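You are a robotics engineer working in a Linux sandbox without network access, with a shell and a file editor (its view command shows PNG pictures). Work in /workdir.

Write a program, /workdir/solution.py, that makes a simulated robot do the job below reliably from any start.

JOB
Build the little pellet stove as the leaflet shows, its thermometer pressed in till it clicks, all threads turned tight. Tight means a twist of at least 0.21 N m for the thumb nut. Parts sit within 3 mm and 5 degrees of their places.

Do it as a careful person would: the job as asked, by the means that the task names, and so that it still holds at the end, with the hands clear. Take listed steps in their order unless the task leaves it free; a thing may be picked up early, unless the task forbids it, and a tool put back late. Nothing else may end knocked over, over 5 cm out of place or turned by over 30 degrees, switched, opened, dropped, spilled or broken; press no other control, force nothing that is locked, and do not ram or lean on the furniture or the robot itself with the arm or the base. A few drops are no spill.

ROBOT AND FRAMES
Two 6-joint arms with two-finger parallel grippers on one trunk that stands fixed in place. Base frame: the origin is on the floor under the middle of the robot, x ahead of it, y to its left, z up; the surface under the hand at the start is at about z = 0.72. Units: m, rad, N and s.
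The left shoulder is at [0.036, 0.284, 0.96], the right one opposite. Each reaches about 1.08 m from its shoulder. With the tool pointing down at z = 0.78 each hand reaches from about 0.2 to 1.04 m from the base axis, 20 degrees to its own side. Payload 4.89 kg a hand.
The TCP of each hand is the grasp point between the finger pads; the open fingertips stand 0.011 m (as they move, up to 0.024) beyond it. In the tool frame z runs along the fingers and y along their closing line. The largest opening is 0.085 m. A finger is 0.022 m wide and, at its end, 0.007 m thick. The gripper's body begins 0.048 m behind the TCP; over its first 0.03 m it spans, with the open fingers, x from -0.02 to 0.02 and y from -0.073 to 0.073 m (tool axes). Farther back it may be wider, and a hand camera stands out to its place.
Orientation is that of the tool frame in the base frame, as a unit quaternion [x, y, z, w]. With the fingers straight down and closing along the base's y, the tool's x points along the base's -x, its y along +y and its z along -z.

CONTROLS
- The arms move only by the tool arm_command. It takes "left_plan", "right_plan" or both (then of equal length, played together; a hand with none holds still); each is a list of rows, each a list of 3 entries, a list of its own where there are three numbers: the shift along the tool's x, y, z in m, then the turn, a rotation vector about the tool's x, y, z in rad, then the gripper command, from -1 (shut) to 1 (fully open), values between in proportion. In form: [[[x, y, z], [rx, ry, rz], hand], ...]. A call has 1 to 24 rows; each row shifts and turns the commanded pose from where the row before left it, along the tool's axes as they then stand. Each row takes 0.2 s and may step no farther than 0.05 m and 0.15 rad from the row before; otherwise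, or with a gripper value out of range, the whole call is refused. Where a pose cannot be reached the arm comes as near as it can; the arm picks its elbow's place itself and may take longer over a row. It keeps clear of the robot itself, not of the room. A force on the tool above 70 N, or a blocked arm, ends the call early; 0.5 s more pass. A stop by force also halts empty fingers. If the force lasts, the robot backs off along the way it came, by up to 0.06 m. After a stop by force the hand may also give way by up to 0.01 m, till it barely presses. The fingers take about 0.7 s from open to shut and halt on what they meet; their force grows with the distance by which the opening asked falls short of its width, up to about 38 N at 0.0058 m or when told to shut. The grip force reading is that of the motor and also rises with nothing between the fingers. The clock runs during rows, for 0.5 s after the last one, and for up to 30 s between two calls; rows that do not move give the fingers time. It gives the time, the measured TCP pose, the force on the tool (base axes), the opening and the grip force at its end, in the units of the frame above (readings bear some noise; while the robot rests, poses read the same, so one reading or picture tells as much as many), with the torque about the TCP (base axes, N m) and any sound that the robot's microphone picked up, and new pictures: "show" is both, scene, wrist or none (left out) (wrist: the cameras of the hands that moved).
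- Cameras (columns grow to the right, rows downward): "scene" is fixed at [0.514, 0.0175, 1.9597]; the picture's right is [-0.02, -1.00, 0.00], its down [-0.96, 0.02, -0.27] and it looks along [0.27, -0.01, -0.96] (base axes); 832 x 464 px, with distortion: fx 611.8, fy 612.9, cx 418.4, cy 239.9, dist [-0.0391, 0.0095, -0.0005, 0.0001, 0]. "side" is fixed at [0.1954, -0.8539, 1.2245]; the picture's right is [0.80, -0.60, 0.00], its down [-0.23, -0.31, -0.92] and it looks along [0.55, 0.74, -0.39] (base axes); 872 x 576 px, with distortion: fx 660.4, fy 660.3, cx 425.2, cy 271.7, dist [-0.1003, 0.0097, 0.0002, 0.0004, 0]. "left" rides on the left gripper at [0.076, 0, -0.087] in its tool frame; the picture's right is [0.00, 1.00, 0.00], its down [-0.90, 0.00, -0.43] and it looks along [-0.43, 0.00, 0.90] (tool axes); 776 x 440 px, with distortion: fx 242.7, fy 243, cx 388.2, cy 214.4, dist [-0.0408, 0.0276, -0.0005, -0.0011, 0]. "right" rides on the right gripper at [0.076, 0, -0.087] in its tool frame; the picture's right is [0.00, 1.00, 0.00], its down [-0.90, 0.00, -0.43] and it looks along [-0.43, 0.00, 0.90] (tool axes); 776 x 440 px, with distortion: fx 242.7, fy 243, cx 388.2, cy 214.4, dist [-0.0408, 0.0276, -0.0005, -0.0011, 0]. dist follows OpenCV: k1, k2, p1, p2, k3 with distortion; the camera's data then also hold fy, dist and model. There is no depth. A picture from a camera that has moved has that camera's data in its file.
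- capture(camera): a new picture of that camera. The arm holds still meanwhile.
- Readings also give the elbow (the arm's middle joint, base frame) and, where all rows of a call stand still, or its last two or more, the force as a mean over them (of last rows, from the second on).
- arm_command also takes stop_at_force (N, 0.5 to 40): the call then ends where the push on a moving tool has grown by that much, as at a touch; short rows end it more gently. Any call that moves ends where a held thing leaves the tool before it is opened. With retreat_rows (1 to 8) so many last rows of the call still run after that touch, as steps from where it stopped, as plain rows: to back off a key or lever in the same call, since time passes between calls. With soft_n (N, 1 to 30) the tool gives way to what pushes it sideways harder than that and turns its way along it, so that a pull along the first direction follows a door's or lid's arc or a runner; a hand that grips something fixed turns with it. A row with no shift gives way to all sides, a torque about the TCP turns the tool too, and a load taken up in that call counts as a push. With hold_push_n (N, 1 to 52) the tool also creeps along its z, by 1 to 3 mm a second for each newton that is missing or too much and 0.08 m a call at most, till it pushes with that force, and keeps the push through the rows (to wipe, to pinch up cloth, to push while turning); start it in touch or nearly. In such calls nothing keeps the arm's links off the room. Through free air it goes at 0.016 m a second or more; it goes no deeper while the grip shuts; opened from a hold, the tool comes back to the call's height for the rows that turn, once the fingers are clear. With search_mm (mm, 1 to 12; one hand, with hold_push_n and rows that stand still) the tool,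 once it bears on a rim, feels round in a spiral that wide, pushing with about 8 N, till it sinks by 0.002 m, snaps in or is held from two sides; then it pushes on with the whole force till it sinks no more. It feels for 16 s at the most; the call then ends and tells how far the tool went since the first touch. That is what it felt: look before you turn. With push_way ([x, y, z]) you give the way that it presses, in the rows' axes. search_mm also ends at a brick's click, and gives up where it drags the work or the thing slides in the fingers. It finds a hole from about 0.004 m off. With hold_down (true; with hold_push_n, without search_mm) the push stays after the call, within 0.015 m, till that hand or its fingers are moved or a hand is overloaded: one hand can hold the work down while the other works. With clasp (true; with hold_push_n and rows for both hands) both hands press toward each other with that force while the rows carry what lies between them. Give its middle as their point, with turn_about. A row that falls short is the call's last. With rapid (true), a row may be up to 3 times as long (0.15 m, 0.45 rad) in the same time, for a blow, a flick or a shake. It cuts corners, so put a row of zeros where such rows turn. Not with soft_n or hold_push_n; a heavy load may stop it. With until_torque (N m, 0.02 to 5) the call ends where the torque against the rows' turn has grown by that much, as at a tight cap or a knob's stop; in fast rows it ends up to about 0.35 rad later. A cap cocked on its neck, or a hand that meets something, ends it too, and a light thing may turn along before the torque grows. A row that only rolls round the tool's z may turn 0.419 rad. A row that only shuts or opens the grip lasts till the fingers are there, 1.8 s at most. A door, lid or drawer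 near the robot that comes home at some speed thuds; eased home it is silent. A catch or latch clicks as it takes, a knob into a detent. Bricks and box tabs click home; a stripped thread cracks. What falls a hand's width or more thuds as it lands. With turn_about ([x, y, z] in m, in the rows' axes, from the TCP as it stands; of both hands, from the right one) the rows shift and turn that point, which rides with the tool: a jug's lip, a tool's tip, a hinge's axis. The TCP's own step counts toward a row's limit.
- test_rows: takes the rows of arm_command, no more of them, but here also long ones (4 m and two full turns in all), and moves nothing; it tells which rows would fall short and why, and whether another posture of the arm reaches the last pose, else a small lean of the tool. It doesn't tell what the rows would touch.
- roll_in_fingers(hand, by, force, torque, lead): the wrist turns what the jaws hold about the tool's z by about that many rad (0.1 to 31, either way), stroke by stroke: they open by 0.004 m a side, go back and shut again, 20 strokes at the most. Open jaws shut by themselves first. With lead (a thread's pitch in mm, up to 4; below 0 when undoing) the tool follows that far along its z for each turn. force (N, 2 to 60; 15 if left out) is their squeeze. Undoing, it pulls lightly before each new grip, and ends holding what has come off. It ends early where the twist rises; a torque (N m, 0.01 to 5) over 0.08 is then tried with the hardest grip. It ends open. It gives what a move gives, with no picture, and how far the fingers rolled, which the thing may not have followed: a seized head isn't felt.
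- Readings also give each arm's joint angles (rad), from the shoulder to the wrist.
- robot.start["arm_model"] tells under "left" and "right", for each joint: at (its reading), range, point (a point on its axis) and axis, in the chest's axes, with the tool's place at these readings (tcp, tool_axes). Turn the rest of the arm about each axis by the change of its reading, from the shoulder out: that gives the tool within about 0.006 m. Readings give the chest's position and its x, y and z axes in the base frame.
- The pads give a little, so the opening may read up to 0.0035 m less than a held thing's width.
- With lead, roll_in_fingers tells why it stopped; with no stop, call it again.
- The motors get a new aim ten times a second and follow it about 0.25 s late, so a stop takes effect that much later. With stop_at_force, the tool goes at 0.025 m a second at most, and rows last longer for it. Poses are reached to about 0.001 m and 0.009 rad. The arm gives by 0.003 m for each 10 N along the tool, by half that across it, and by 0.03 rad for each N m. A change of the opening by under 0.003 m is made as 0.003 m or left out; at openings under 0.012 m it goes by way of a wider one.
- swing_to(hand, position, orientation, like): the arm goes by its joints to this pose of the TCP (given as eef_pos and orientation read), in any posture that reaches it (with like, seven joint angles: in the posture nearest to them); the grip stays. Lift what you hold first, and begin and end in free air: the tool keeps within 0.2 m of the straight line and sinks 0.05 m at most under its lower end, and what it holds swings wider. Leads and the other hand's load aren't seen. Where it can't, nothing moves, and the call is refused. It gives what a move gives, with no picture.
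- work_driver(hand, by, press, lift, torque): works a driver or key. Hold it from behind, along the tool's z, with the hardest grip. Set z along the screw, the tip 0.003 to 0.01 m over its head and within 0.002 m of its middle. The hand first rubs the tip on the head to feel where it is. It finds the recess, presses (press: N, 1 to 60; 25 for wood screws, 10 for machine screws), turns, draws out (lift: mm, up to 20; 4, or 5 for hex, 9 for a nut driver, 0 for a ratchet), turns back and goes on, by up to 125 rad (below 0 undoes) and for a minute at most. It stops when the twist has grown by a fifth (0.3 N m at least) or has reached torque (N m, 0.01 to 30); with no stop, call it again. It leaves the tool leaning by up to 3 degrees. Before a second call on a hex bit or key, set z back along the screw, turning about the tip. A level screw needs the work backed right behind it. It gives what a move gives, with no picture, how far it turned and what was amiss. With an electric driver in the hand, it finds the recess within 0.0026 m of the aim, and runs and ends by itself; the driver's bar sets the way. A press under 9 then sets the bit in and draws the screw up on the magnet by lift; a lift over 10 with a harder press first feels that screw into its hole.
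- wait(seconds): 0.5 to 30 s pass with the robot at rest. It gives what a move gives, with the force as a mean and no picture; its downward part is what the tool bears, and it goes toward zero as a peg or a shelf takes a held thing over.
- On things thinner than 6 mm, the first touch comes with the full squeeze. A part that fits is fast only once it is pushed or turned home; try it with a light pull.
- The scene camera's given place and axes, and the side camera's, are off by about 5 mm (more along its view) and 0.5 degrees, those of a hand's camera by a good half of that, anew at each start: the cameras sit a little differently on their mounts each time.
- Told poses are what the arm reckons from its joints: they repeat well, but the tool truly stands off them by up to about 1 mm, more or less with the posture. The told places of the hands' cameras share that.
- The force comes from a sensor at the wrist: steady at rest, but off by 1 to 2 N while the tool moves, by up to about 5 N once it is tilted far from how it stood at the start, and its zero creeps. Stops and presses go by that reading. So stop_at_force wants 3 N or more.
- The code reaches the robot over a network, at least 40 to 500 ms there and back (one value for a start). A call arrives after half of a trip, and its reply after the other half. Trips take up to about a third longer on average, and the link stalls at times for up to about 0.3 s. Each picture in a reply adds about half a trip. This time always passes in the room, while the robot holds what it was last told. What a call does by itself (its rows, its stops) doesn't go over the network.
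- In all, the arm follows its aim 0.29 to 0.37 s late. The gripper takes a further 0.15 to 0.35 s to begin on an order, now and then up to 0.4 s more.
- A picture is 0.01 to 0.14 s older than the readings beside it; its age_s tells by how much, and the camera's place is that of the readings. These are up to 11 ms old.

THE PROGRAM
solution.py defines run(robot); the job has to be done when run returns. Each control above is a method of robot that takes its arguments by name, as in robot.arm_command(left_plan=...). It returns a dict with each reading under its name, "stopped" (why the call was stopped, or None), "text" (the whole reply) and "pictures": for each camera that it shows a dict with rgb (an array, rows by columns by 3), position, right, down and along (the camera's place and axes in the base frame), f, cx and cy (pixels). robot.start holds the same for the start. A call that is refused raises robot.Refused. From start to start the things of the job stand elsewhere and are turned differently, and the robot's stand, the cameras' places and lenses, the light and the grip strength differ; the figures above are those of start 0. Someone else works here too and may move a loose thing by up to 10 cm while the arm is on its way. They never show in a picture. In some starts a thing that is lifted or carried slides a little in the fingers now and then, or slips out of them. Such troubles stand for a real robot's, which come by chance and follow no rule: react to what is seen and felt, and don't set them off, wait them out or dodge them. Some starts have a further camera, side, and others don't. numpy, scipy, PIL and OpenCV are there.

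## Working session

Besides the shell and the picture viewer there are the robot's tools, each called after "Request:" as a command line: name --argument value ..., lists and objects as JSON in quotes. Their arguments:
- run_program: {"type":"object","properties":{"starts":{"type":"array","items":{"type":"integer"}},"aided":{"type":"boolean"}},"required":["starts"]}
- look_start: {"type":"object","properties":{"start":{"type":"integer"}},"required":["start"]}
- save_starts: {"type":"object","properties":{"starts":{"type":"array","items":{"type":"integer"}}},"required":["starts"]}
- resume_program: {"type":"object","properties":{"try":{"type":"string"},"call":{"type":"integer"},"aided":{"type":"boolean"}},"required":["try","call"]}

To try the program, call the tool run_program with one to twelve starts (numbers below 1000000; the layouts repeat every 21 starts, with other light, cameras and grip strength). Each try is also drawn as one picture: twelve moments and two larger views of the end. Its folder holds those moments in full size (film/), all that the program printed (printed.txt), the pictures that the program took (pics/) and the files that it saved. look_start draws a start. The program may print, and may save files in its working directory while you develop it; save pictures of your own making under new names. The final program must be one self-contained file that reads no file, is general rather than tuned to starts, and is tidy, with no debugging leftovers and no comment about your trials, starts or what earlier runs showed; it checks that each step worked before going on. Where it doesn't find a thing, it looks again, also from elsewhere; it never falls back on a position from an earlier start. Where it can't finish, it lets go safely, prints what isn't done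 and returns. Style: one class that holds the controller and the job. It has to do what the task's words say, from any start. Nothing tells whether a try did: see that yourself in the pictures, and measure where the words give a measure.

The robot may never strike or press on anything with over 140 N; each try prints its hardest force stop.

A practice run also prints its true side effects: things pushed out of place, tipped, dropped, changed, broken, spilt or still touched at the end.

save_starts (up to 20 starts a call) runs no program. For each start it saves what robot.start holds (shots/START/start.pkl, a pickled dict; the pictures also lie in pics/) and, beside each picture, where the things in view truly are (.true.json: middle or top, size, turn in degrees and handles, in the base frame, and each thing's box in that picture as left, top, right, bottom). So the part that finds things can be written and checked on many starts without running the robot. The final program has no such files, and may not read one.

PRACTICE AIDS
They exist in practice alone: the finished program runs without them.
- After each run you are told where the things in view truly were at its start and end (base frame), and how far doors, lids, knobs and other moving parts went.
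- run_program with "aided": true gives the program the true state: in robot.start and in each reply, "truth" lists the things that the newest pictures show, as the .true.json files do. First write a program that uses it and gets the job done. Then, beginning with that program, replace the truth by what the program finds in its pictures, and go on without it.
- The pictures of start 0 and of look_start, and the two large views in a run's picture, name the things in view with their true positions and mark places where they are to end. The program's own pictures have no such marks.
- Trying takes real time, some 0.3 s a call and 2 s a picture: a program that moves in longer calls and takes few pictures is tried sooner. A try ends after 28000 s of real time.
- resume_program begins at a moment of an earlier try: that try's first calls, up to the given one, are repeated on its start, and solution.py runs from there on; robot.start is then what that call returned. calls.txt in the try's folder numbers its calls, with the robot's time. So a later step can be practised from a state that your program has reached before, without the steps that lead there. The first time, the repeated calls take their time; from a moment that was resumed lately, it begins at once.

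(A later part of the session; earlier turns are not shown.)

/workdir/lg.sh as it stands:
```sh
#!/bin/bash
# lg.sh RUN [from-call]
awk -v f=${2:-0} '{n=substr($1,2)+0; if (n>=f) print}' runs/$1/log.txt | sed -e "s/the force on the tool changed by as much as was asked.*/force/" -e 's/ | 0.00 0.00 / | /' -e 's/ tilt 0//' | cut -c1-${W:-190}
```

```bash
cd /workdir; ./lg.sh 017_start38 10 | grep -v "last look\|width\|\* arm_command {'stop_at\|   find" | W=150 cut -c1-170 | tail -n +24
```

```text
[58]   before release [0.064 0.208 3.386] 0.2
[61]   parent base 0.66 (-0.3 0.4 0.1 | -0.10)
[61]   seat brick 1.0 0.96 [ 0.131 -0.237 -0.155] 0.3 err [1.2 0.5 0. ] yaw 90.0
[61] == checkpoint step 1 brick t 170.0 real 178
[61] take brick right lean 0 open 0.08
[70]   hold 0.8 (-0.3 -0.1 0.8 | -0.00 -0.08 0.01) F [ 0.1 -0.9 -3.3]
[70]   parent base 0.71 (0.3 0.1 -0.1 | 0.00)
[72]   hold 0.86 (0.1 0.3 0.2 | -0.02 0.10 -0.16) F [ 0.6 -0.1 -3.9]
[72]   parent base 0.63 (-0.2 0.2 -0.0 | -0.00)
[74]     miss (0.5 -0.2 -0.6 | 0.25 -0.10 -0.25)
[75]   lowered 1.0 F [ 0.5 -0.6 -2.9] M [0.08, 0.09, 0.03] [ 0.018  0.09  12.022]
[76]   hold 0.91 (-0.0 -0.3 0.1 | 0.01 0.12 0.25) F [ 0.4 -0.6 -3. ]
[76]   before release [-0.005 -0.189 12.034] 0.4
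[79]   parent base 0.64 (-0.2 -0.1 -0.2 | -0.03)
[79]   seat brick 0.99 0.95 [-0.182 -0.378 -1.024] 0.6 err [ 0.7  0.4 -1.2] yaw -90.0
[79] == checkpoint step 2 brick t 204.4 real 207
[79] take brick right lean 0 open 0.08
[88]   hold 0.67 (-0.0 0.3 1.3 | -0.01 -0.20 -0.12) F [ 0.3 -0.4 -3.9]
[88]   parent base 0.64 (0.4 0.4 0.1 | 0.07)
[90]   hold 0.85 (0.1 -0.3 -0.1 | 0.01 0.11 -0.00) F [ 0.   0.  -3.7]
[90]   parent base 0.66 (-0.1 -0.5 0.2 | 0.00)
[92]     miss (-0.2 0.0 -0.4 | 0.12 0.02 -0.20)
[93]   lowered 0.1 F [ 0.5 -0.6 -3.7] M [0.09, 0.1, 0.02] [-0.039 -0.051 11.076]
[94]   hold 0.91 (0.1 0.2 0.0 | -0.01 0.05 0.02) F [ 0.5 -0.6 -3.7]
[94]   before release [-0.12  0.14 10.94] 0.3
[97]   parent base 0.65 (-0.2 0.2 -0.3 | -0.01)
[97]   seat brick 0.88 0.91 [-0.343  0.057 -3.5  ] 0.8 err [ 0.9 -0.2 -3.6] yaw -90.0
[97] == checkpoint step 3 brick t 240.2 real 239
[97] take guard right lean 0 open 0.033
[107]   hold 0.81 (-0.2 0.5 -1.3 | 0.03 0.61 0.35) F [ 0.1 -0.7 -1.7]
[107]   parent base 0.74 (-0.3 -0.1 0.1 | -0.08)
[109]   hold 0.82 (-0.2 0.5 -1.0 | 0.03 1.22 0.10) F [ 0.7 -0.6 -1.4]
[109]   parent base 0.71 (0.5 -0.0 0.1 | -0.02)
[112]     miss (-0.0 -0.1 -0.0 | 0.03 0.18 0.08)
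[113]   lowered 7.0 F [ 0.3 -0.4 -0.1] M [0.15, 0.03, -0.02] [0.036 0.574 6.97 ]
[114]   searched 1.2 F [ 2.9 -4.3  5.5] [ 0.698 -1.355  1.181] chest axes: [[1.0, 0.0, 0.0001], [0.0, 1.0, 0.0001], [-0.0001, -0.0001, 1.0]]
[115]   hold 0.79 (-0.1 -0.6 -0.5 | -0.05 0.83 -0.38) F [ 2.8 -4.4  5.4]
[115]   before release [-0.279 -0.69   2.375] 2.7
[118]   parent base 0.63 (-0.3 0.0 -0.0 | 0.07)
[118]   seat guard 0.93 0.6 [ 0.038 -0.779  3.706] 2.6 err [ 1.  -0.8  3.8] tilt 3 yaw 90.0
[118] == checkpoint step 4 guard t 298.9 real 308
[118] take grate right lean 0 open 0.033
[120] search grate
[122] take grate right lean 0 open 0.033
[124] search grate
[126] take grate right lean 0 open 0.033
[128] search grate
[130] take grate right lean 0 open 0.033
[132] search grate
[134] take grate right lean 0 open 0.033
[144]   hold 0.53 (0.7 0.0 1.3 | -0.06 -0.39 0.00) F [ 0.4 -0.5 -1.7]
[144]   parent base 0.64 (-0.4 0.0 -0.1 | -0.08)
[146]   hold 0.53 (2.1 0.6 -0.2 | 0.00 4.86 -0.03) F [ 0.  -0.6 -1.4]
[146]   parent base 0.48 (-0.3 0.2 0.1 | -0.08)
[147]     miss (0.2 -0.2 0.4 | -0.17 -0.00 -0.00)
[148]   lowered 5.2 F [ 0.2 -0.5 -0.9] M [0.01, 0.02, -0.02] [-0.7    0.012  5.208]
[149]   searched 3.3 F [-2.  -1.6  6. ] [-1.92   0.705  3.29 ] chest axes: [[1.0, 0.0, 0.0002], [0.0, 1.0, 0.0], [-0.0002, 0.0, 1.0]]
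[150]   lowered 3.3 F [ 0.1 -0.4 -0.4] M [0.08, -0.07, -0.04] [-1.887  0.719  3.308]
[151]   hold 0.48 (2.7 0.5 -3.5 | 0.16 0.25 -0.15) F [-0.9 -0.7 -0.6]
[151]   before release [1.189 0.268 6.749] 1.3
[154]   hold 0.5 (-1.7 0.7 -0.6 | 0.08 -4.01 0.11) F [ 0.4 -0.3 -2.3]
[154]   parent base 0.64 (0.8 -0.2 0.1 | 0.09)
[155]     miss (0.1 0.3 -1.1 | 0.15 -0.10 0.16)
[156]   lowered 9.5 F [-0.3 -0.4 -0.6] M [0.01, -0.01, -0.01] [ 0.214 -0.274  9.46 ]
[157]    * arm_command {'hold_push_n': 8, 'search_mm': 3, 'push_way': [0.011999556016427396, -0.0019999260027384774, 0.9999260027378988]} stopped in row 2 (right hand): i
[157]   searched 3.6 F [ 0.8 -0.7  0.1] [ 3.902 -0.383  3.65 ] stopped in row 2 (right hand): it sank and bears again, or is held from two sides; the commanded pose is no
[158]   lowered 3.6 F [ 0.4 -0.9  0.6] M [0.09, -0.04, 0.01] [ 3.979 -0.373  3.65 ]
[159]   hold 0.63 (-1.3 0.2 0.7 | -0.15 -2.94 0.06) F [ 0.4 -1.   0.3]
[159]   before release [ 1.422 -0.613  2.568] 2.1
[162]   parent base 0.54 (-0.1 0.0 -0.1 | 0.05)
[162]   seat grate 0.61 0.78 [ 2.31  -0.479  2.006] 0.9 err [ 2.  -1.6  2.1] yaw -90.0
[162] == checkpoint step 5 grate t 429.3 real 445
[162] take hood left lean 0 open 0.047
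[174]   hold 0.73 (-2.0 -0.1 -0.0 | -0.09 0.58 -0.04) F [ 0.6 -0.9 -6.4]
[176]   hold 0.72 (0.2 -0.2 -0.1 | -0.03 -0.02 0.06) F [ 0.  -1.  -6.3]
[179]     miss (-0.2 0.0 -0.1 | -0.22 0.11 0.05)
[180]   lowered 0.4 F [ 1.6 -1.  -4.5] M [-0.02, 0.16, 0.04] [-0.156  0.284  0.377]
[181]   hold 0.66 (-0.0 0.3 -0.1 | -0.20 0.18 -0.12) F [ 1.2 -1.  -4.4]
[181]   before release [-0.401  0.704  0.547] 0.3
[184]   seat hood 0.75 0.8 [-0.311  0.329  0.239] 0.3 err [ 0.6 -0.4  0. ] yaw -90.0
[184] == checkpoint step 6 hood t 482.2 real 490
```

```bash
cd /workdir && ./lg.sh 017_start59 45 | grep -v "last look\|width\|   find" | cut -c1-200 | head -42; echo; ./lg.sh 017_start2 100 | cut -c1-170| head -40; echo; ./lg.sh 017_start7 60 | cut -c1-170 | head -14
```

```text
[53]   hold 0.97 (0.7 -0.9 1.2 | 0.02 -0.06 -0.08) F [-0.2  0.3 -3.2]
[53]   parent base 0.68 (0.5 -0.1 -0.0 | 0.05)
[55]   hold 0.98 (0.1 0.0 -0.1 | -0.00 -0.08 0.05) F [ 0.4  0.2 -3.3]
[55]   parent base 0.67 (-0.0 -0.4 0.3 | -0.01)
[58]     miss (0.1 0.8 -0.6 | 0.21 0.09 0.25)
[59]   lowered 0.7 F [ 0.3  0.3 -3.1] M [-0.03, 0.05, 0.03] [0.201 0.574 3.728]
[60]   hold 0.99 (-0.0 0.2 -0.1 | -0.01 0.05 -0.00) F [ 0.2  0.2 -3. ]
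[60]   before release [0.228 0.751 3.816] 0.3
[63]   parent base 0.71 (-0.1 0.1 0.1 | -0.04)
[63]   seat brick 1.0 0.96 [ 0.238  1.102 -0.483] 0.5 err [ 1.5 -0.2  0. ] yaw 90.0
[63] == checkpoint step 1 brick t 206.4 real 207
[63] take brick right lean 0 open 0.08
[72]   hold 0.86 (0.1 -1.0 0.8 | 0.02 -0.07 0.04) F [-0.1 -0.4 -3.1]
[72]   parent base 0.67 (-0.0 0.1 -0.2 | 0.03)
[74]   hold 0.91 (-0.0 -0.1 -0.1 | -0.00 -0.01 0.11) F [ 0.5  0.2 -3.5]
[74]   parent base 0.64 (-0.0 -0.1 0.2 | -0.05)
[76]     miss (0.2 -0.4 0.6 | -0.02 -0.08 0.14)
[77]    * arm_command {'stop_at_force': 4} stopped in row 9 (right hand): force
[77]   lowered 9.8 F [-0.4 -0.1 -1.5] M [0.06, -0.12, 0.0] [ 0.304 -0.048 20.844]
[78]   searched 9.1 F [-1.2 -0.3  5.9] [-1.552  3.155 20.145] chest axes: [[1.0, 0.0, 0.0002], [0.0, 1.0, 0.0], [-0.0002, 0.0, 1.0]]
[79]    * arm_command {'stop_at_force': 4} stopped in row 4 (right hand): force
[79]   lowered 9.2 F [1.1 0.  0. ] M [0.08, 0.13, -0.07] [-1.349  2.782 20.154]
[80]   hold 0.96 (0.5 0.2 -0.7 | -0.02 -0.11 -0.14) F [ 0.3 -0.5 -2.6]
[80]   before release [-0.514  2.776 21.07 ] 0.5
[83]   hold 0.92 (-0.4 0.3 0.3 | -0.02 -0.07 0.01) F [ 0.4  0.1 -3.1]
[83]   parent base 0.65 (0.0 0.4 -0.3 | 0.05)
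[85]     miss (0.3 -0.2 -0.3 | -0.32 0.09 -0.25)
[86]    * arm_command {'stop_at_force': 4} stopped in row 8 (right hand): force
[86]   lowered 10.0 F [ 0.4 -0.1 -2.5] M [0.06, 0.02, 0.0] [ 0.792  0.001 21.009]
[87]   searched 9.1 F [-3.2 -2.3  6.2] [-1.245  2.769 20.112] chest axes: [[1.0, 0.0, 0.0002], [0.0, 1.0, 0.0001], [-0.0002, -0.0001, 1.0]]
[88]    * arm_command {'stop_at_force': 4} stopped in row 4 (right hand): force
[88]   lowered 9.1 F [ 0.8  0.3 -0.8] M [0.06, -0.2, 0.04] [-0.745  3.137 20.111]
[89]   hold 0.97 (-0.1 -0.3 -0.4 | 0.01 -0.17 0.11) F [ 0.4 -0.2 -2.7]
[89]   before release [ 0.194  3.594 20.648] 0.5
[92]   hold 0.9 (0.0 -0.1 -0.1 | 0.00 -0.02 -0.06) F [ 0.1 -0.1 -3.5]
[92]   parent base 0.6 (-0.1 -0.3 -0.1 | -0.08)
[94]     miss (0.4 0.2 -0.1 | -0.10 -0.11 0.13)
[95]    * arm_command {'stop_at_force': 4} stopped in row 8 (right hand): force
[95]   lowered 9.8 F [-0.7 -0.1 -1.1] M [0.05, -0.17, 0.0] [ 0.519  0.416 20.825]
[96]   searched 9.3 F [-0.4  0.6  3. ] [ 3.533  0.58  20.318] chest axes: [[1.0, 0.0, 0.0001], [0.0, 1.0, 0.0], [-0.0001, 0.0, 1.0]]
[97]    * arm_command {'stop_at_force': 4} stopped in row 3 (right hand): force
[97]   lowered 9.2 F [-0.4  0.1  0.3] M [0.04, 0.21, 0.01] [ 3.427  0.348 20.216]

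[100] take brick left lean 0 open 0.08
[103]   find brick 0.85 of [0.85] (498.6 47.9 720.0 | 90.70) err [-2.4  3.9  0. ] yaw 1.0
[106]   last look 0.54 (-0.0 1.3 0.0 | -0.00) tool (0.7 0.2 0.2 | -0.08 -0.08 0.05)
[107]   width 0.05
[110]   hold 0.95 (-0.3 -1.2 -2.5 | 0.03 0.45 0.06) F [ 0.2 -0.1 -3.5]
[110]   parent base 0.31 (-0.9 -0.2 0.0 | -0.10)
[112]   hold 0.96 (-0.0 -0.0 -0.3 | -0.01 -0.09 0.02) F [ 0.1  0.1 -3.5]
[112]   parent base 0.39 (0.6 -0.4 0.1 | 0.45)
[113]     miss (0.1 0.3 0.5 | 0.03 0.10 -0.06)
[114]    * arm_command {'stop_at_force': 4} stopped in row 7 (left hand): force
[114]   lowered 11.0 F [ 0.   0.5 -2.5] M [0.0, -0.02, 0.0] [ 0.151  0.167 13.982]
[115]    * arm_command {'hold_push_n': 8, 'search_mm': 3, 'push_way': [0.015996272868421507, 0.00020795154728947958, 0.9998720298170526]} stopped in row 2 (left hand): it
[115]   searched 0.1 F [ 0.4  0.1 -1.5] [-3.418  2.665  3.094] stopped in row 2 (left hand): it sank and bears again, or is held from two sides; the commanded pose is now
[116]   hold 0.96 (-0.1 -0.0 -0.4 | -0.01 -0.01 -0.13) F [-0.1  0.3 -2.8]
[116]   before release [-3.308  2.69   3.618] 1.9
[119]   parent base 0.46 (-1.1 1.0 -0.3 | 0.19)
[119]   seat brick 1.0 0.82 [-3.209  2.723  2.223] 1.7 err [-5.  -1.1  2.8] yaw 93.0
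[119] == checkpoint step 1 brick t 314.8 real 298
[119] search brick
[121]   find brick 0.87 of [0.87 0.87 0.87] (569.1 -395.7 720.0 | -68.83) err [-3.9  0.3  0. ] yaw -159.0
[121] SETBACK the brick is out of reach
[121] == checkpoint setback t 319.2 real 322
[122] SETBACK the brick is out of reach
[122] == checkpoint setback t 341.0 real 350
[123] SETBACK the brick is out of reach
[123] == checkpoint setback t 360.4 real 378
[124] SETBACK the brick is out of reach
[124] == checkpoint setback t 379.4 real 408
[125] SETBACK the brick is out of reach
[125] == checkpoint setback t 401.5 real 439

[60]   find thermometer 0.82 of [0.82 0.53 0.39] (633.7 86.9 720.0 | 0.01) err [-2.3  1.9  0.3] yaw 163.0
[60] take thermometer left lean 0 open 0.064
[62]   find thermometer 0.29 of [0.29] (634.8 86.4 720.0 | 0.01) err [-1.1  1.4  0.3] yaw 163.0
[62]   find thermometer 0.29 of [0.29] (636.2 85.4 720.0 | 0.01) err [0.2 0.4 0.3] yaw 163.0
[62]   find thermometer 0.29 of [0.29] (636.2 85.4 720.0 | 0.01) err [0.2 0.4 0.3] yaw 163.0
[62] search thermometer
[64]   find thermometer 0.82 of [0.82 0.53 0.4 ] (633.7 86.9 720.0 | 0.01) err [-2.3  1.9  0.3] yaw 163.0
[64] take thermometer left lean 0 open 0.064
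[66]   find thermometer 0.35 of [0.35] (636.0 84.9 720.0 | 0.01) err [-0.  -0.1  0.3] yaw 163.0
[66]   find thermometer 0.35 of [0.35] (635.0 85.9 720.0 | 0.01) err [-1.   0.9  0.3] yaw 163.0
[66]   find thermometer 0.35 of [0.35] (635.0 85.9 720.0 | 0.01) err [-1.   0.9  0.3] yaw 163.0
[66] search thermometer
[68]   find thermometer 0.82 of [0.82 0.52 0.4 ] (633.7 86.9 720.0 | 0.01) err [-2.3  1.9  0.3] yaw 163.0
[68] take thermometer left lean 0 open 0.064
```

```bash
cd /workdir && ls && wc -l src/*.py && cat build.py && cat lg.sh && ls runs | tail -20
```

```text
base0.py
build.py
dev.py
geo.py
lg.sh
mont.py
pics
runs
shots
solution.py
src
start0
tmp
truth.py
zoom.py
  211 src/a_geometry.py
   71 src/b_models.py
  168 src/c_arm.py
   18 src/c_steps.py
  271 src/c_vision.py
  193 src/d_control.py
  149 src/e_find.py
  217 src/f_job.py
  132 src/g_seat.py
   34 src/z_dev.py
 1464 total
import sys,glob,re
src=''.join(open(f).read() for f in sorted(glob.glob('/workdir/src/[a-y]*.py')))
if sys.argv[1:]==['final']:
    out=''.join(l for l in src.splitlines(True) if not l.rstrip().endswith('#D'))
else:
    out=src+open('/workdir/src/z_dev.py').read()+'\n'+(open(sys.argv[1]).read() if sys.argv[1:] else '')
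open('/workdir/solution.py','w').write(out); compile(out,'solution.py','exec'); print(len(out.splitlines()),'lines')
#!/bin/bash
# lg.sh RUN [from-call]
awk -v f=${2:-0} '{n=substr($1,2)+0; if (n>=f) print}' runs/$1/log.txt | sed -e "s/the force on the tool changed by as much as was asked.*/force/" -e 's/ | 0.00 0.00 / | /' -e 's/ tilt 0//' | cut -c1-${W:-190}
008_start3
008_start4
008_start5
008_start6
008_start7
008_start8
008_start9
009_start0
010_start0
011_start0
012_start0
013_start0
013_start17
014_start17
015_start17
016_start0
017_start2
017_start38
017_start59
017_start7
```

```bash
cd /workdir && cat src/a_geometry.py src/b_models.py
```

```text
"""Builds the little pellet stove: finds the parts by fitting solid models to pictures, then seats them by feel."""
from functools import cache, partial
from itertools import islice, product
from types import SimpleNamespace as Record

import cv2
import numpy as np
from scipy.spatial.transform import Rotation

X, Y, Z = np.eye(3)
MM = 0.001
TABLE = 0.72


# ---------------------------------------------------------------- frames

def frame(place=(0, 0, 0), turn=(0, 0, 0)):
    """The 4 x 4 pose with this origin and rotation vector."""
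    pose = np.eye(4)
    pose[:3, :3] = cv2.Rodrigues(np.array(turn, float))[0]
    pose[:3, 3] = place
    return pose


def flat(x, y, yaw=0.0, z=TABLE):
    return frame((x, y, z), Z * yaw)


def inverse(pose):
    return np.linalg.inv(pose)


def carry(pose, points):
    return np.asarray(points, float) @ pose[:3, :3].T + pose[:3, 3]


def ground_of(pose):
    """The level pose on the table under this one."""
    return flat(*pose[:2, 3], yaw_of(pose))


def shifted(pose, by):
    return frame(by) @ pose


def turn_of(pose):
    return Rotation.from_matrix(pose[:3, :3]).as_rotvec()


def yaw_of(pose):
    return np.arctan2(pose[1, 0] - pose[0, 1], pose[0, 0] + pose[1, 1])


def lean_of(pose):
    return np.arccos(min(1.0, abs(pose[2, 2])))


def size(vector):
    return np.linalg.norm(vector, axis=-1)


def unit(vector):
    return vector / np.maximum(size(vector), 1e-12)[..., None]


def direction(angle):
    return np.array([np.cos(angle), np.sin(angle)])


def apart(a, b):
    """The distance between two poses, seen from above."""
    return size(a[:2, 3] - b[:2, 3])


def angle_between(a, b):
    return np.arccos(np.clip((np.sum(a[:3, :3] * b[:3, :3]) - 1) / 2, -1, 1))


def among(thing, things):
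    return any(thing is other for other in things)


def between(a, b, share):
    """The pose this share of the way from a to b."""
    pose = a @ frame(turn=turn_of(inverse(a) @ b) * share)
    pose[:3, 3] = a[:3, 3] + (b[:3, 3] - a[:3, 3]) * share
    return pose


# ---------------------------------------------------------------- solids (their measures are given in mm)

def prism(outline, axis, low, high, paint):
    """A convex outline (in the other two axes, in their order) drawn out along an axis."""
    outline, low, high = np.array(outline) * MM, low * MM, high * MM
    ends = [np.insert(outline, axis, level, axis=1) for level in (low, high)]
    along = np.eye(3)[axis]
    normals = unit(np.cross(np.roll(ends[0], -1, 0) - ends[0], along))
    normals *= np.sign(np.sum(normals * (ends[0] - ends[0].mean(0)), 1))[:, None]
    planes = np.vstack([np.c_[normals, np.sum(normals * ends[0], 1)], [*-along, -low], [*along, high]])
    edges = [np.stack(pair, 1) for pair in (ends, *((end, np.roll(end, 1, 0)) for end in ends))]
    return Record(planes=planes, edges=np.vstack(edges), paint=paint)


def box(xs, ys, zs, paint):
    return prism([(xs[0], ys[0]), (xs[1], ys[0]), (xs[1], ys[1]), (xs[0], ys[1])], 2, *zs, paint)


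def fence(xs, ys, zs, wall, paint):
    """Four walls around an inner rectangle."""
    wide = ys[0] - wall, ys[1] + wall
    return [box((xs[0] - wall, xs[0]), wide, zs, paint), box((xs[1], xs[1] + wall), wide, zs, paint),
            box(xs, (wide[0], ys[0]), zs, paint), box(xs, (ys[1], wide[1]), zs, paint)]


def tube(radius, zs, paint, bore=0.0, at=(0, 0)):
    return Record(radius=radius * MM, bore=bore * MM, zs=np.array(zs) * MM, at=np.array(at) * MM, paint=paint)


def model(solids, spacing):
    """A rigid thing made of prisms and upright tubes, with points along all its edges."""
    spacing *= MM
    prisms = [s for s in solids if hasattr(s, 'planes')]
    tubes = [s for s in solids if hasattr(s, 'bore')]
    points, tangents = [], []
    for a, b in (edge for s in prisms for edge in s.edges):
        count = max(1, round(size(b - a) / spacing))
        points.append(a + np.outer((np.arange(count) + 0.5) / count, b - a))
        tangents.append(np.tile(unit(b - a), (count, 1)))
    for s in tubes:
        for radius in filter(None, (s.radius, s.bore)):
            angles = np.linspace(0, 2 * np.pi, max(16, round(2 * np.pi * radius / spacing)), endpoint=False)
            ring = np.c_[np.cos(angles), np.sin(angles), 0 * angles]
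            points += [radius * ring + (*s.at, z) for z in s.zs]
            tangents += [np.cross(Z, ring)] * 2
    most = max((len(s.planes) for s in prisms), default=1)
    planes = np.array([np.resize(s.planes, (most, 4)) for s in prisms]).reshape(-1, most, 4)
    points = np.vstack(points)
    return Record(planes=planes, tubes=tubes, paints=np.array([s.paint for s in prisms + tubes]), points=points,
                  tangents=np.vstack(tangents), spacing=spacing, low=points.min(0), high=points.max(0))


def trace(shape, eye, rays):
    """For each ray the depth, normal and paint of the first surface that it meets."""
    depths, normals = [], []
    if len(shape.planes):
        slope = np.einsum('spk,nk->snp', shape.planes[..., :3], rays)
        slope[abs(slope) < 1e-9] = 1e-9
        cuts = (shape.planes[..., 3] - shape.planes[..., :3] @ eye)[:, None] / slope
        entries = np.where(slope < 0, cuts, -np.inf)
        entry = entries.max(2)
        hit = (entry < np.where(slope > 0, cuts, np.inf).min(2)) & (entry > 0)
        depths += list(np.where(hit, entry, np.inf))
        normals += [planes[face, :3] for planes, face in zip(shape.planes, entries.argmax(2))]
    climb = np.where(abs(rays[:, 2]) < 1e-9, 1e-9, rays[:, 2])
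    square = np.sum(rays[:, :2] ** 2, 1) + 1e-12
    for s in shape.tubes:
        off = eye[:2] - s.at
        middle = -(rays[:, :2] @ off) / square
        outer, inner = (middle ** 2 - (off @ off - r * r) / square for r in (s.radius, s.bore))
        half, hollow = np.sqrt(outer.clip(0)), np.sqrt(inner.clip(0))
        first, last = np.sort([(z - eye[2]) / climb for z in s.zs], 0)
        entry = np.maximum(first, middle - half)
        inside = abs(entry - middle) < hollow
        entry = np.where(inside, middle + hollow, entry)
        depths.append(np.where((entry < np.minimum(last, middle + half)) & (entry > 0), entry, np.inf))
        side = unit(np.c_[off + rays[:, :2] * entry[:, None], 0 * entry]) * np.where(inside, -1, 1)[:, None]
        normals.append(np.where((entry == first)[:, None], -np.sign(climb)[:, None] * Z, side))
    nearest, each = np.argmin(depths, 0), np.arange(len(rays))
    return np.array(depths)[nearest, each], np.array(normals)[nearest, each], shape.paints[nearest]


def distance(shape, points):
    """How far each point is from the model (a little short near corners, below zero inside)."""
    gaps = [np.full(len(points), np.inf)]
    if len(shape.planes):
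        gaps.append((shape.planes[..., :3] @ points.T - shape.planes[..., 3:]).max(1).min(0))
    for s in shape.tubes:
        radial = size(points[:, :2] - s.at)
        gaps.append(np.max([radial - s.radius, s.bore - radial if s.bore else radial - s.radius,
                            s.zs[0] - points[:, 2], points[:, 2] - s.zs[1]], 0))
    return np.min(gaps, 0)


def footprint(shape, poses, margin):
    """The convex outline on the table that holds the model in all these poses, with a margin round it."""
    points = np.vstack([carry(pose, shape.points)[:, :2] for pose in poses])
    ring = margin * direction(np.arange(8) * np.pi / 4).T
    return cv2.convexHull((cv2.convexHull(points.astype(np.float32)) + ring).reshape(-1, 2).astype(np.float32))


def overlap(a, b):
    """The area that two footprints share."""
    return cv2.intersectConvexConvex(a / MM, b / MM)[0] * MM * MM


def outline_points(shape, eye):
    """The model's edge points and their tangents, with the tubes' outlines as seen from the eye."""
    points, tangents = [shape.points], [shape.tangents]
    for s in shape.tubes:
        way = eye[:2] - s.at
        count = int((s.zs[1] - s.zs[0]) / shape.spacing * 1.5)
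        if size(way) > s.radius and count:
            spread = np.arccos(s.radius / size(way))
            levels = np.interp(np.arange(count) + 0.5, (0, count), s.zs)
            for angle in np.arctan2(way[1], way[0]) + np.array([-spread, spread]):
                foot = s.at + s.radius * direction(angle)
                points.append(np.c_[np.tile(foot, (count, 1)), levels])
                tangents.append(np.tile(Z, (count, 1)))
    return np.vstack(points), np.vstack(tangents)


# ---------------------------------------------------------------- the parts

IRON, BLACK, STEEL, RED, WOOD, CLAY, BRASS, GREEN, WHITE, SHEET, DARK_WOOD, SHADOW = range(12)
TONES = np.array([-0.7, -1.8, np.nan, np.nan, np.nan, 0.7, np.nan, np.nan, 0.8, np.nan, np.nan, np.nan])
# For each paint its redness, blueness and brightness against the table's (as logarithms), then their spreads.
COLOURS = np.array([(0.0, 0.01, -0.6, 0.08, 0.06, 0.25), (0.2, 0.0, -1.2, 0.4, 0.15, 0.5),
                    (-0.04, 0.02, -0.05, 0.08, 0.06, 0.3), (0.63, -0.08, -0.25, 0.2, 0.1, 0.3),
                    (0.19, -0.27, -0.1, 0.08, 0.09, 0.22), (0.12, -0.27, 0.35, 0.07, 0.07, 0.2),
                    (0.14, -0.65, -0.27, 0.08, 0.2, 0.3), (-0.28, -0.12, -0.3, 0.16, 0.08, 0.3),
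                    (0.0, -0.04, 0.46, 0.07, 0.07, 0.17), (0.07, -0.09, -0.2, 0.09, 0.1, 0.25),
                    (0.25, -0.32, -0.55, 0.12, 0.14, 0.35), (-0.16, -0.05, -0.75, 0.13, 0.07, 0.35)])
FAINT = 0.025


def mirrored(make):
    """The solids that make gives for the left side (1) and for the right side (-1)."""
    return make(1) + make(-1)


BASE = [box((-147, 142.5), (-115, 115), (19, 30), IRON), box((58.1, 62.2), (-91, 91), (30, 30.2), BLACK),
        box((62.2, 66), (-95, 95), (30, 44), IRON), *fence((-128.2, 54.1), (-102, 102), (30, 44), 4, IRON),
        *fence((71.3, 130.5), (-66.6, 66.6), (30, 38), 3, IRON),
        *mirrored(lambda s: [box((58.1, 62.2), (s * 91, s * 95), (30, 44), IRON),
                             box((-17.6, 17.6), (s * 115, s * 152), (19, 28.5), IRON),
                             tube(8, (28.5, 79), IRON, at=(0, s * 140)), tube(4, (79, 98), STEEL, at=(0, s * 140)),
                             box((-146.4, -143.5), (s * 82, s * 113), (30, 55.6), IRON),
                             box((-139, -135.8), (s * 82, s * 113), (30, 55.6), IRON),
                             box((-143.5, -139), (s * 109.5, s * 113), (30, 55.6), IRON)])]
HOOD = [prism([(-110.5, 0), (110.5, 0), (110.5, 55), (70, 100), (-70, 100), (-110.5, 55)], 0, -134, 141, RED),
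        box((-23, 47), (-8.7, 8.7), (116, 131.5), WOOD), tube(22, (100, 100.2), BLACK, at=(101, 0)),
        tube(28, (100, 114.5), STEEL, 24, (-91, 0)), tube(8, (100, 107), STEEL, 3, (-29, -46)),
        *mirrored(lambda s: [box((-14, 14), (s * 110.5, s * 152.5), (50, 55), RED),
                             tube(4.7, (55, 55.2), STEEL, at=(0, s * 140))])]
RACK = [box((-45, 45), (-70, 70), (0, 6), DARK_WOOD),
        *mirrored(lambda s: [box((s * a, s * b), (-70, 70), (6, 24), DARK_WOOD) for a, b in ((20, 29), (33, 42))])]


def guard(x=0, z=0):
    return [box((x - 1.5, x + 1.5), (-90, 90), (z, z + 52), SHEET)]


def front(x=0, z=0):
    outline = np.add([(-108, 0), (108, 0), (108, 55), (68, 100), (-68, 100), (-108, 55)], (0, z))
    return [prism(outline, 0, x - 1.5, x + 1.5, SHEET), box((x - 17, x - 1.5), (-24.5, 24.5), (z + 74, z + 94), WOOD)]


SHAPES = {name: model(solids, spacing) for name, solids, spacing in (
    ('base', BASE, 5), ('hood', HOOD, 4), ('rack', RACK, 4), ('full rack', RACK + guard(-34, 6) + front(26, 6), 4),
    ('stand', [box((-20, 20), (-20, 20), (0, 6), WOOD), tube(9, (6, 32), WOOD, 3.3)], 3),
    ('brick', [box((-90, 90), (-25, 25), (0, 22), CLAY)], 4),
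    ('guard', guard(), 3), ('front', front(), 3),
    ('grate', [box((-25, 25), (-62, 62), (0, 3), IRON), *fence((-25, 25), (-62, 62), (0, 36), 3, IRON)], 4),
    ('nut', [tube(14, (0, 15), BRASS, 4.2)], 2),
    ('thermometer', [tube(2.5, (0, 25), STEEL), tube(17, (25, 36.5), STEEL), tube(16, (36.5, 36.7), WHITE)], 2),
    ('hopper', [tube(21.2, (0, 12.5), STEEL), tube(28, (12.5, 16.3), STEEL), tube(28, (16.3, 57), GREEN, 25),
                tube(25, (16.3, 16.4), SHADOW), tube(25, (16.4, 56.9), SHADOW, 24.95)], 3),
    ('lid', [tube(24, (0, 8), STEEL), tube(28, (8, 11), STEEL), tube(9.4, (11, 27), WOOD)], 3),
    ('chimney', [tube(23, (0, 100), STEEL, 20)], 3),
    ('cowl', [tube(19, (0, 12), IRON), tube(23.4, (12, 14.5), IRON), tube(27, (25, 35), IRON)], 3))}
ROUND = 'nut', 'thermometer', 'hopper', 'lid', 'chimney', 'cowl'
LIKE_SIDES = {'brick': 2, 'guard': 2, 'grate': 2, 'rack': 2, 'stand': 4, **dict.fromkeys(ROUND, 24)}
PLATE_PLACES = {'guard': frame((-0.0315, 0, 0.006), Y * -0.055), 'front': frame((0.0305, 0, 0.0055), Y * -0.065)}
# The table's top, and what stands round it: the house wall and its door frame, the railing, the leaflet, the next table.
TABLE_HALF = 0.41, 0.6
TOP = model([box((-410, 410), (-600, 600), (-1, 0), SHEET)], 15)
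ROOM = model([box((-410, 410), (-600, 600), (-60, 0), SHEET), box((-2000, 1000), (600, 900), (-720, 1500), WHITE),
              box((-620, -400), (570, 700), (-720, 1500), WHITE), box((420, 600), (-2000, 700), (-720, 330), WOOD),
              prism([(185, 0), (335, 285), (420, 285), (420, 0)], 1, -1500, -110, WHITE),
              box((-410, 410), (-1500, -630), (-60, 90), GREEN)], 500)
```

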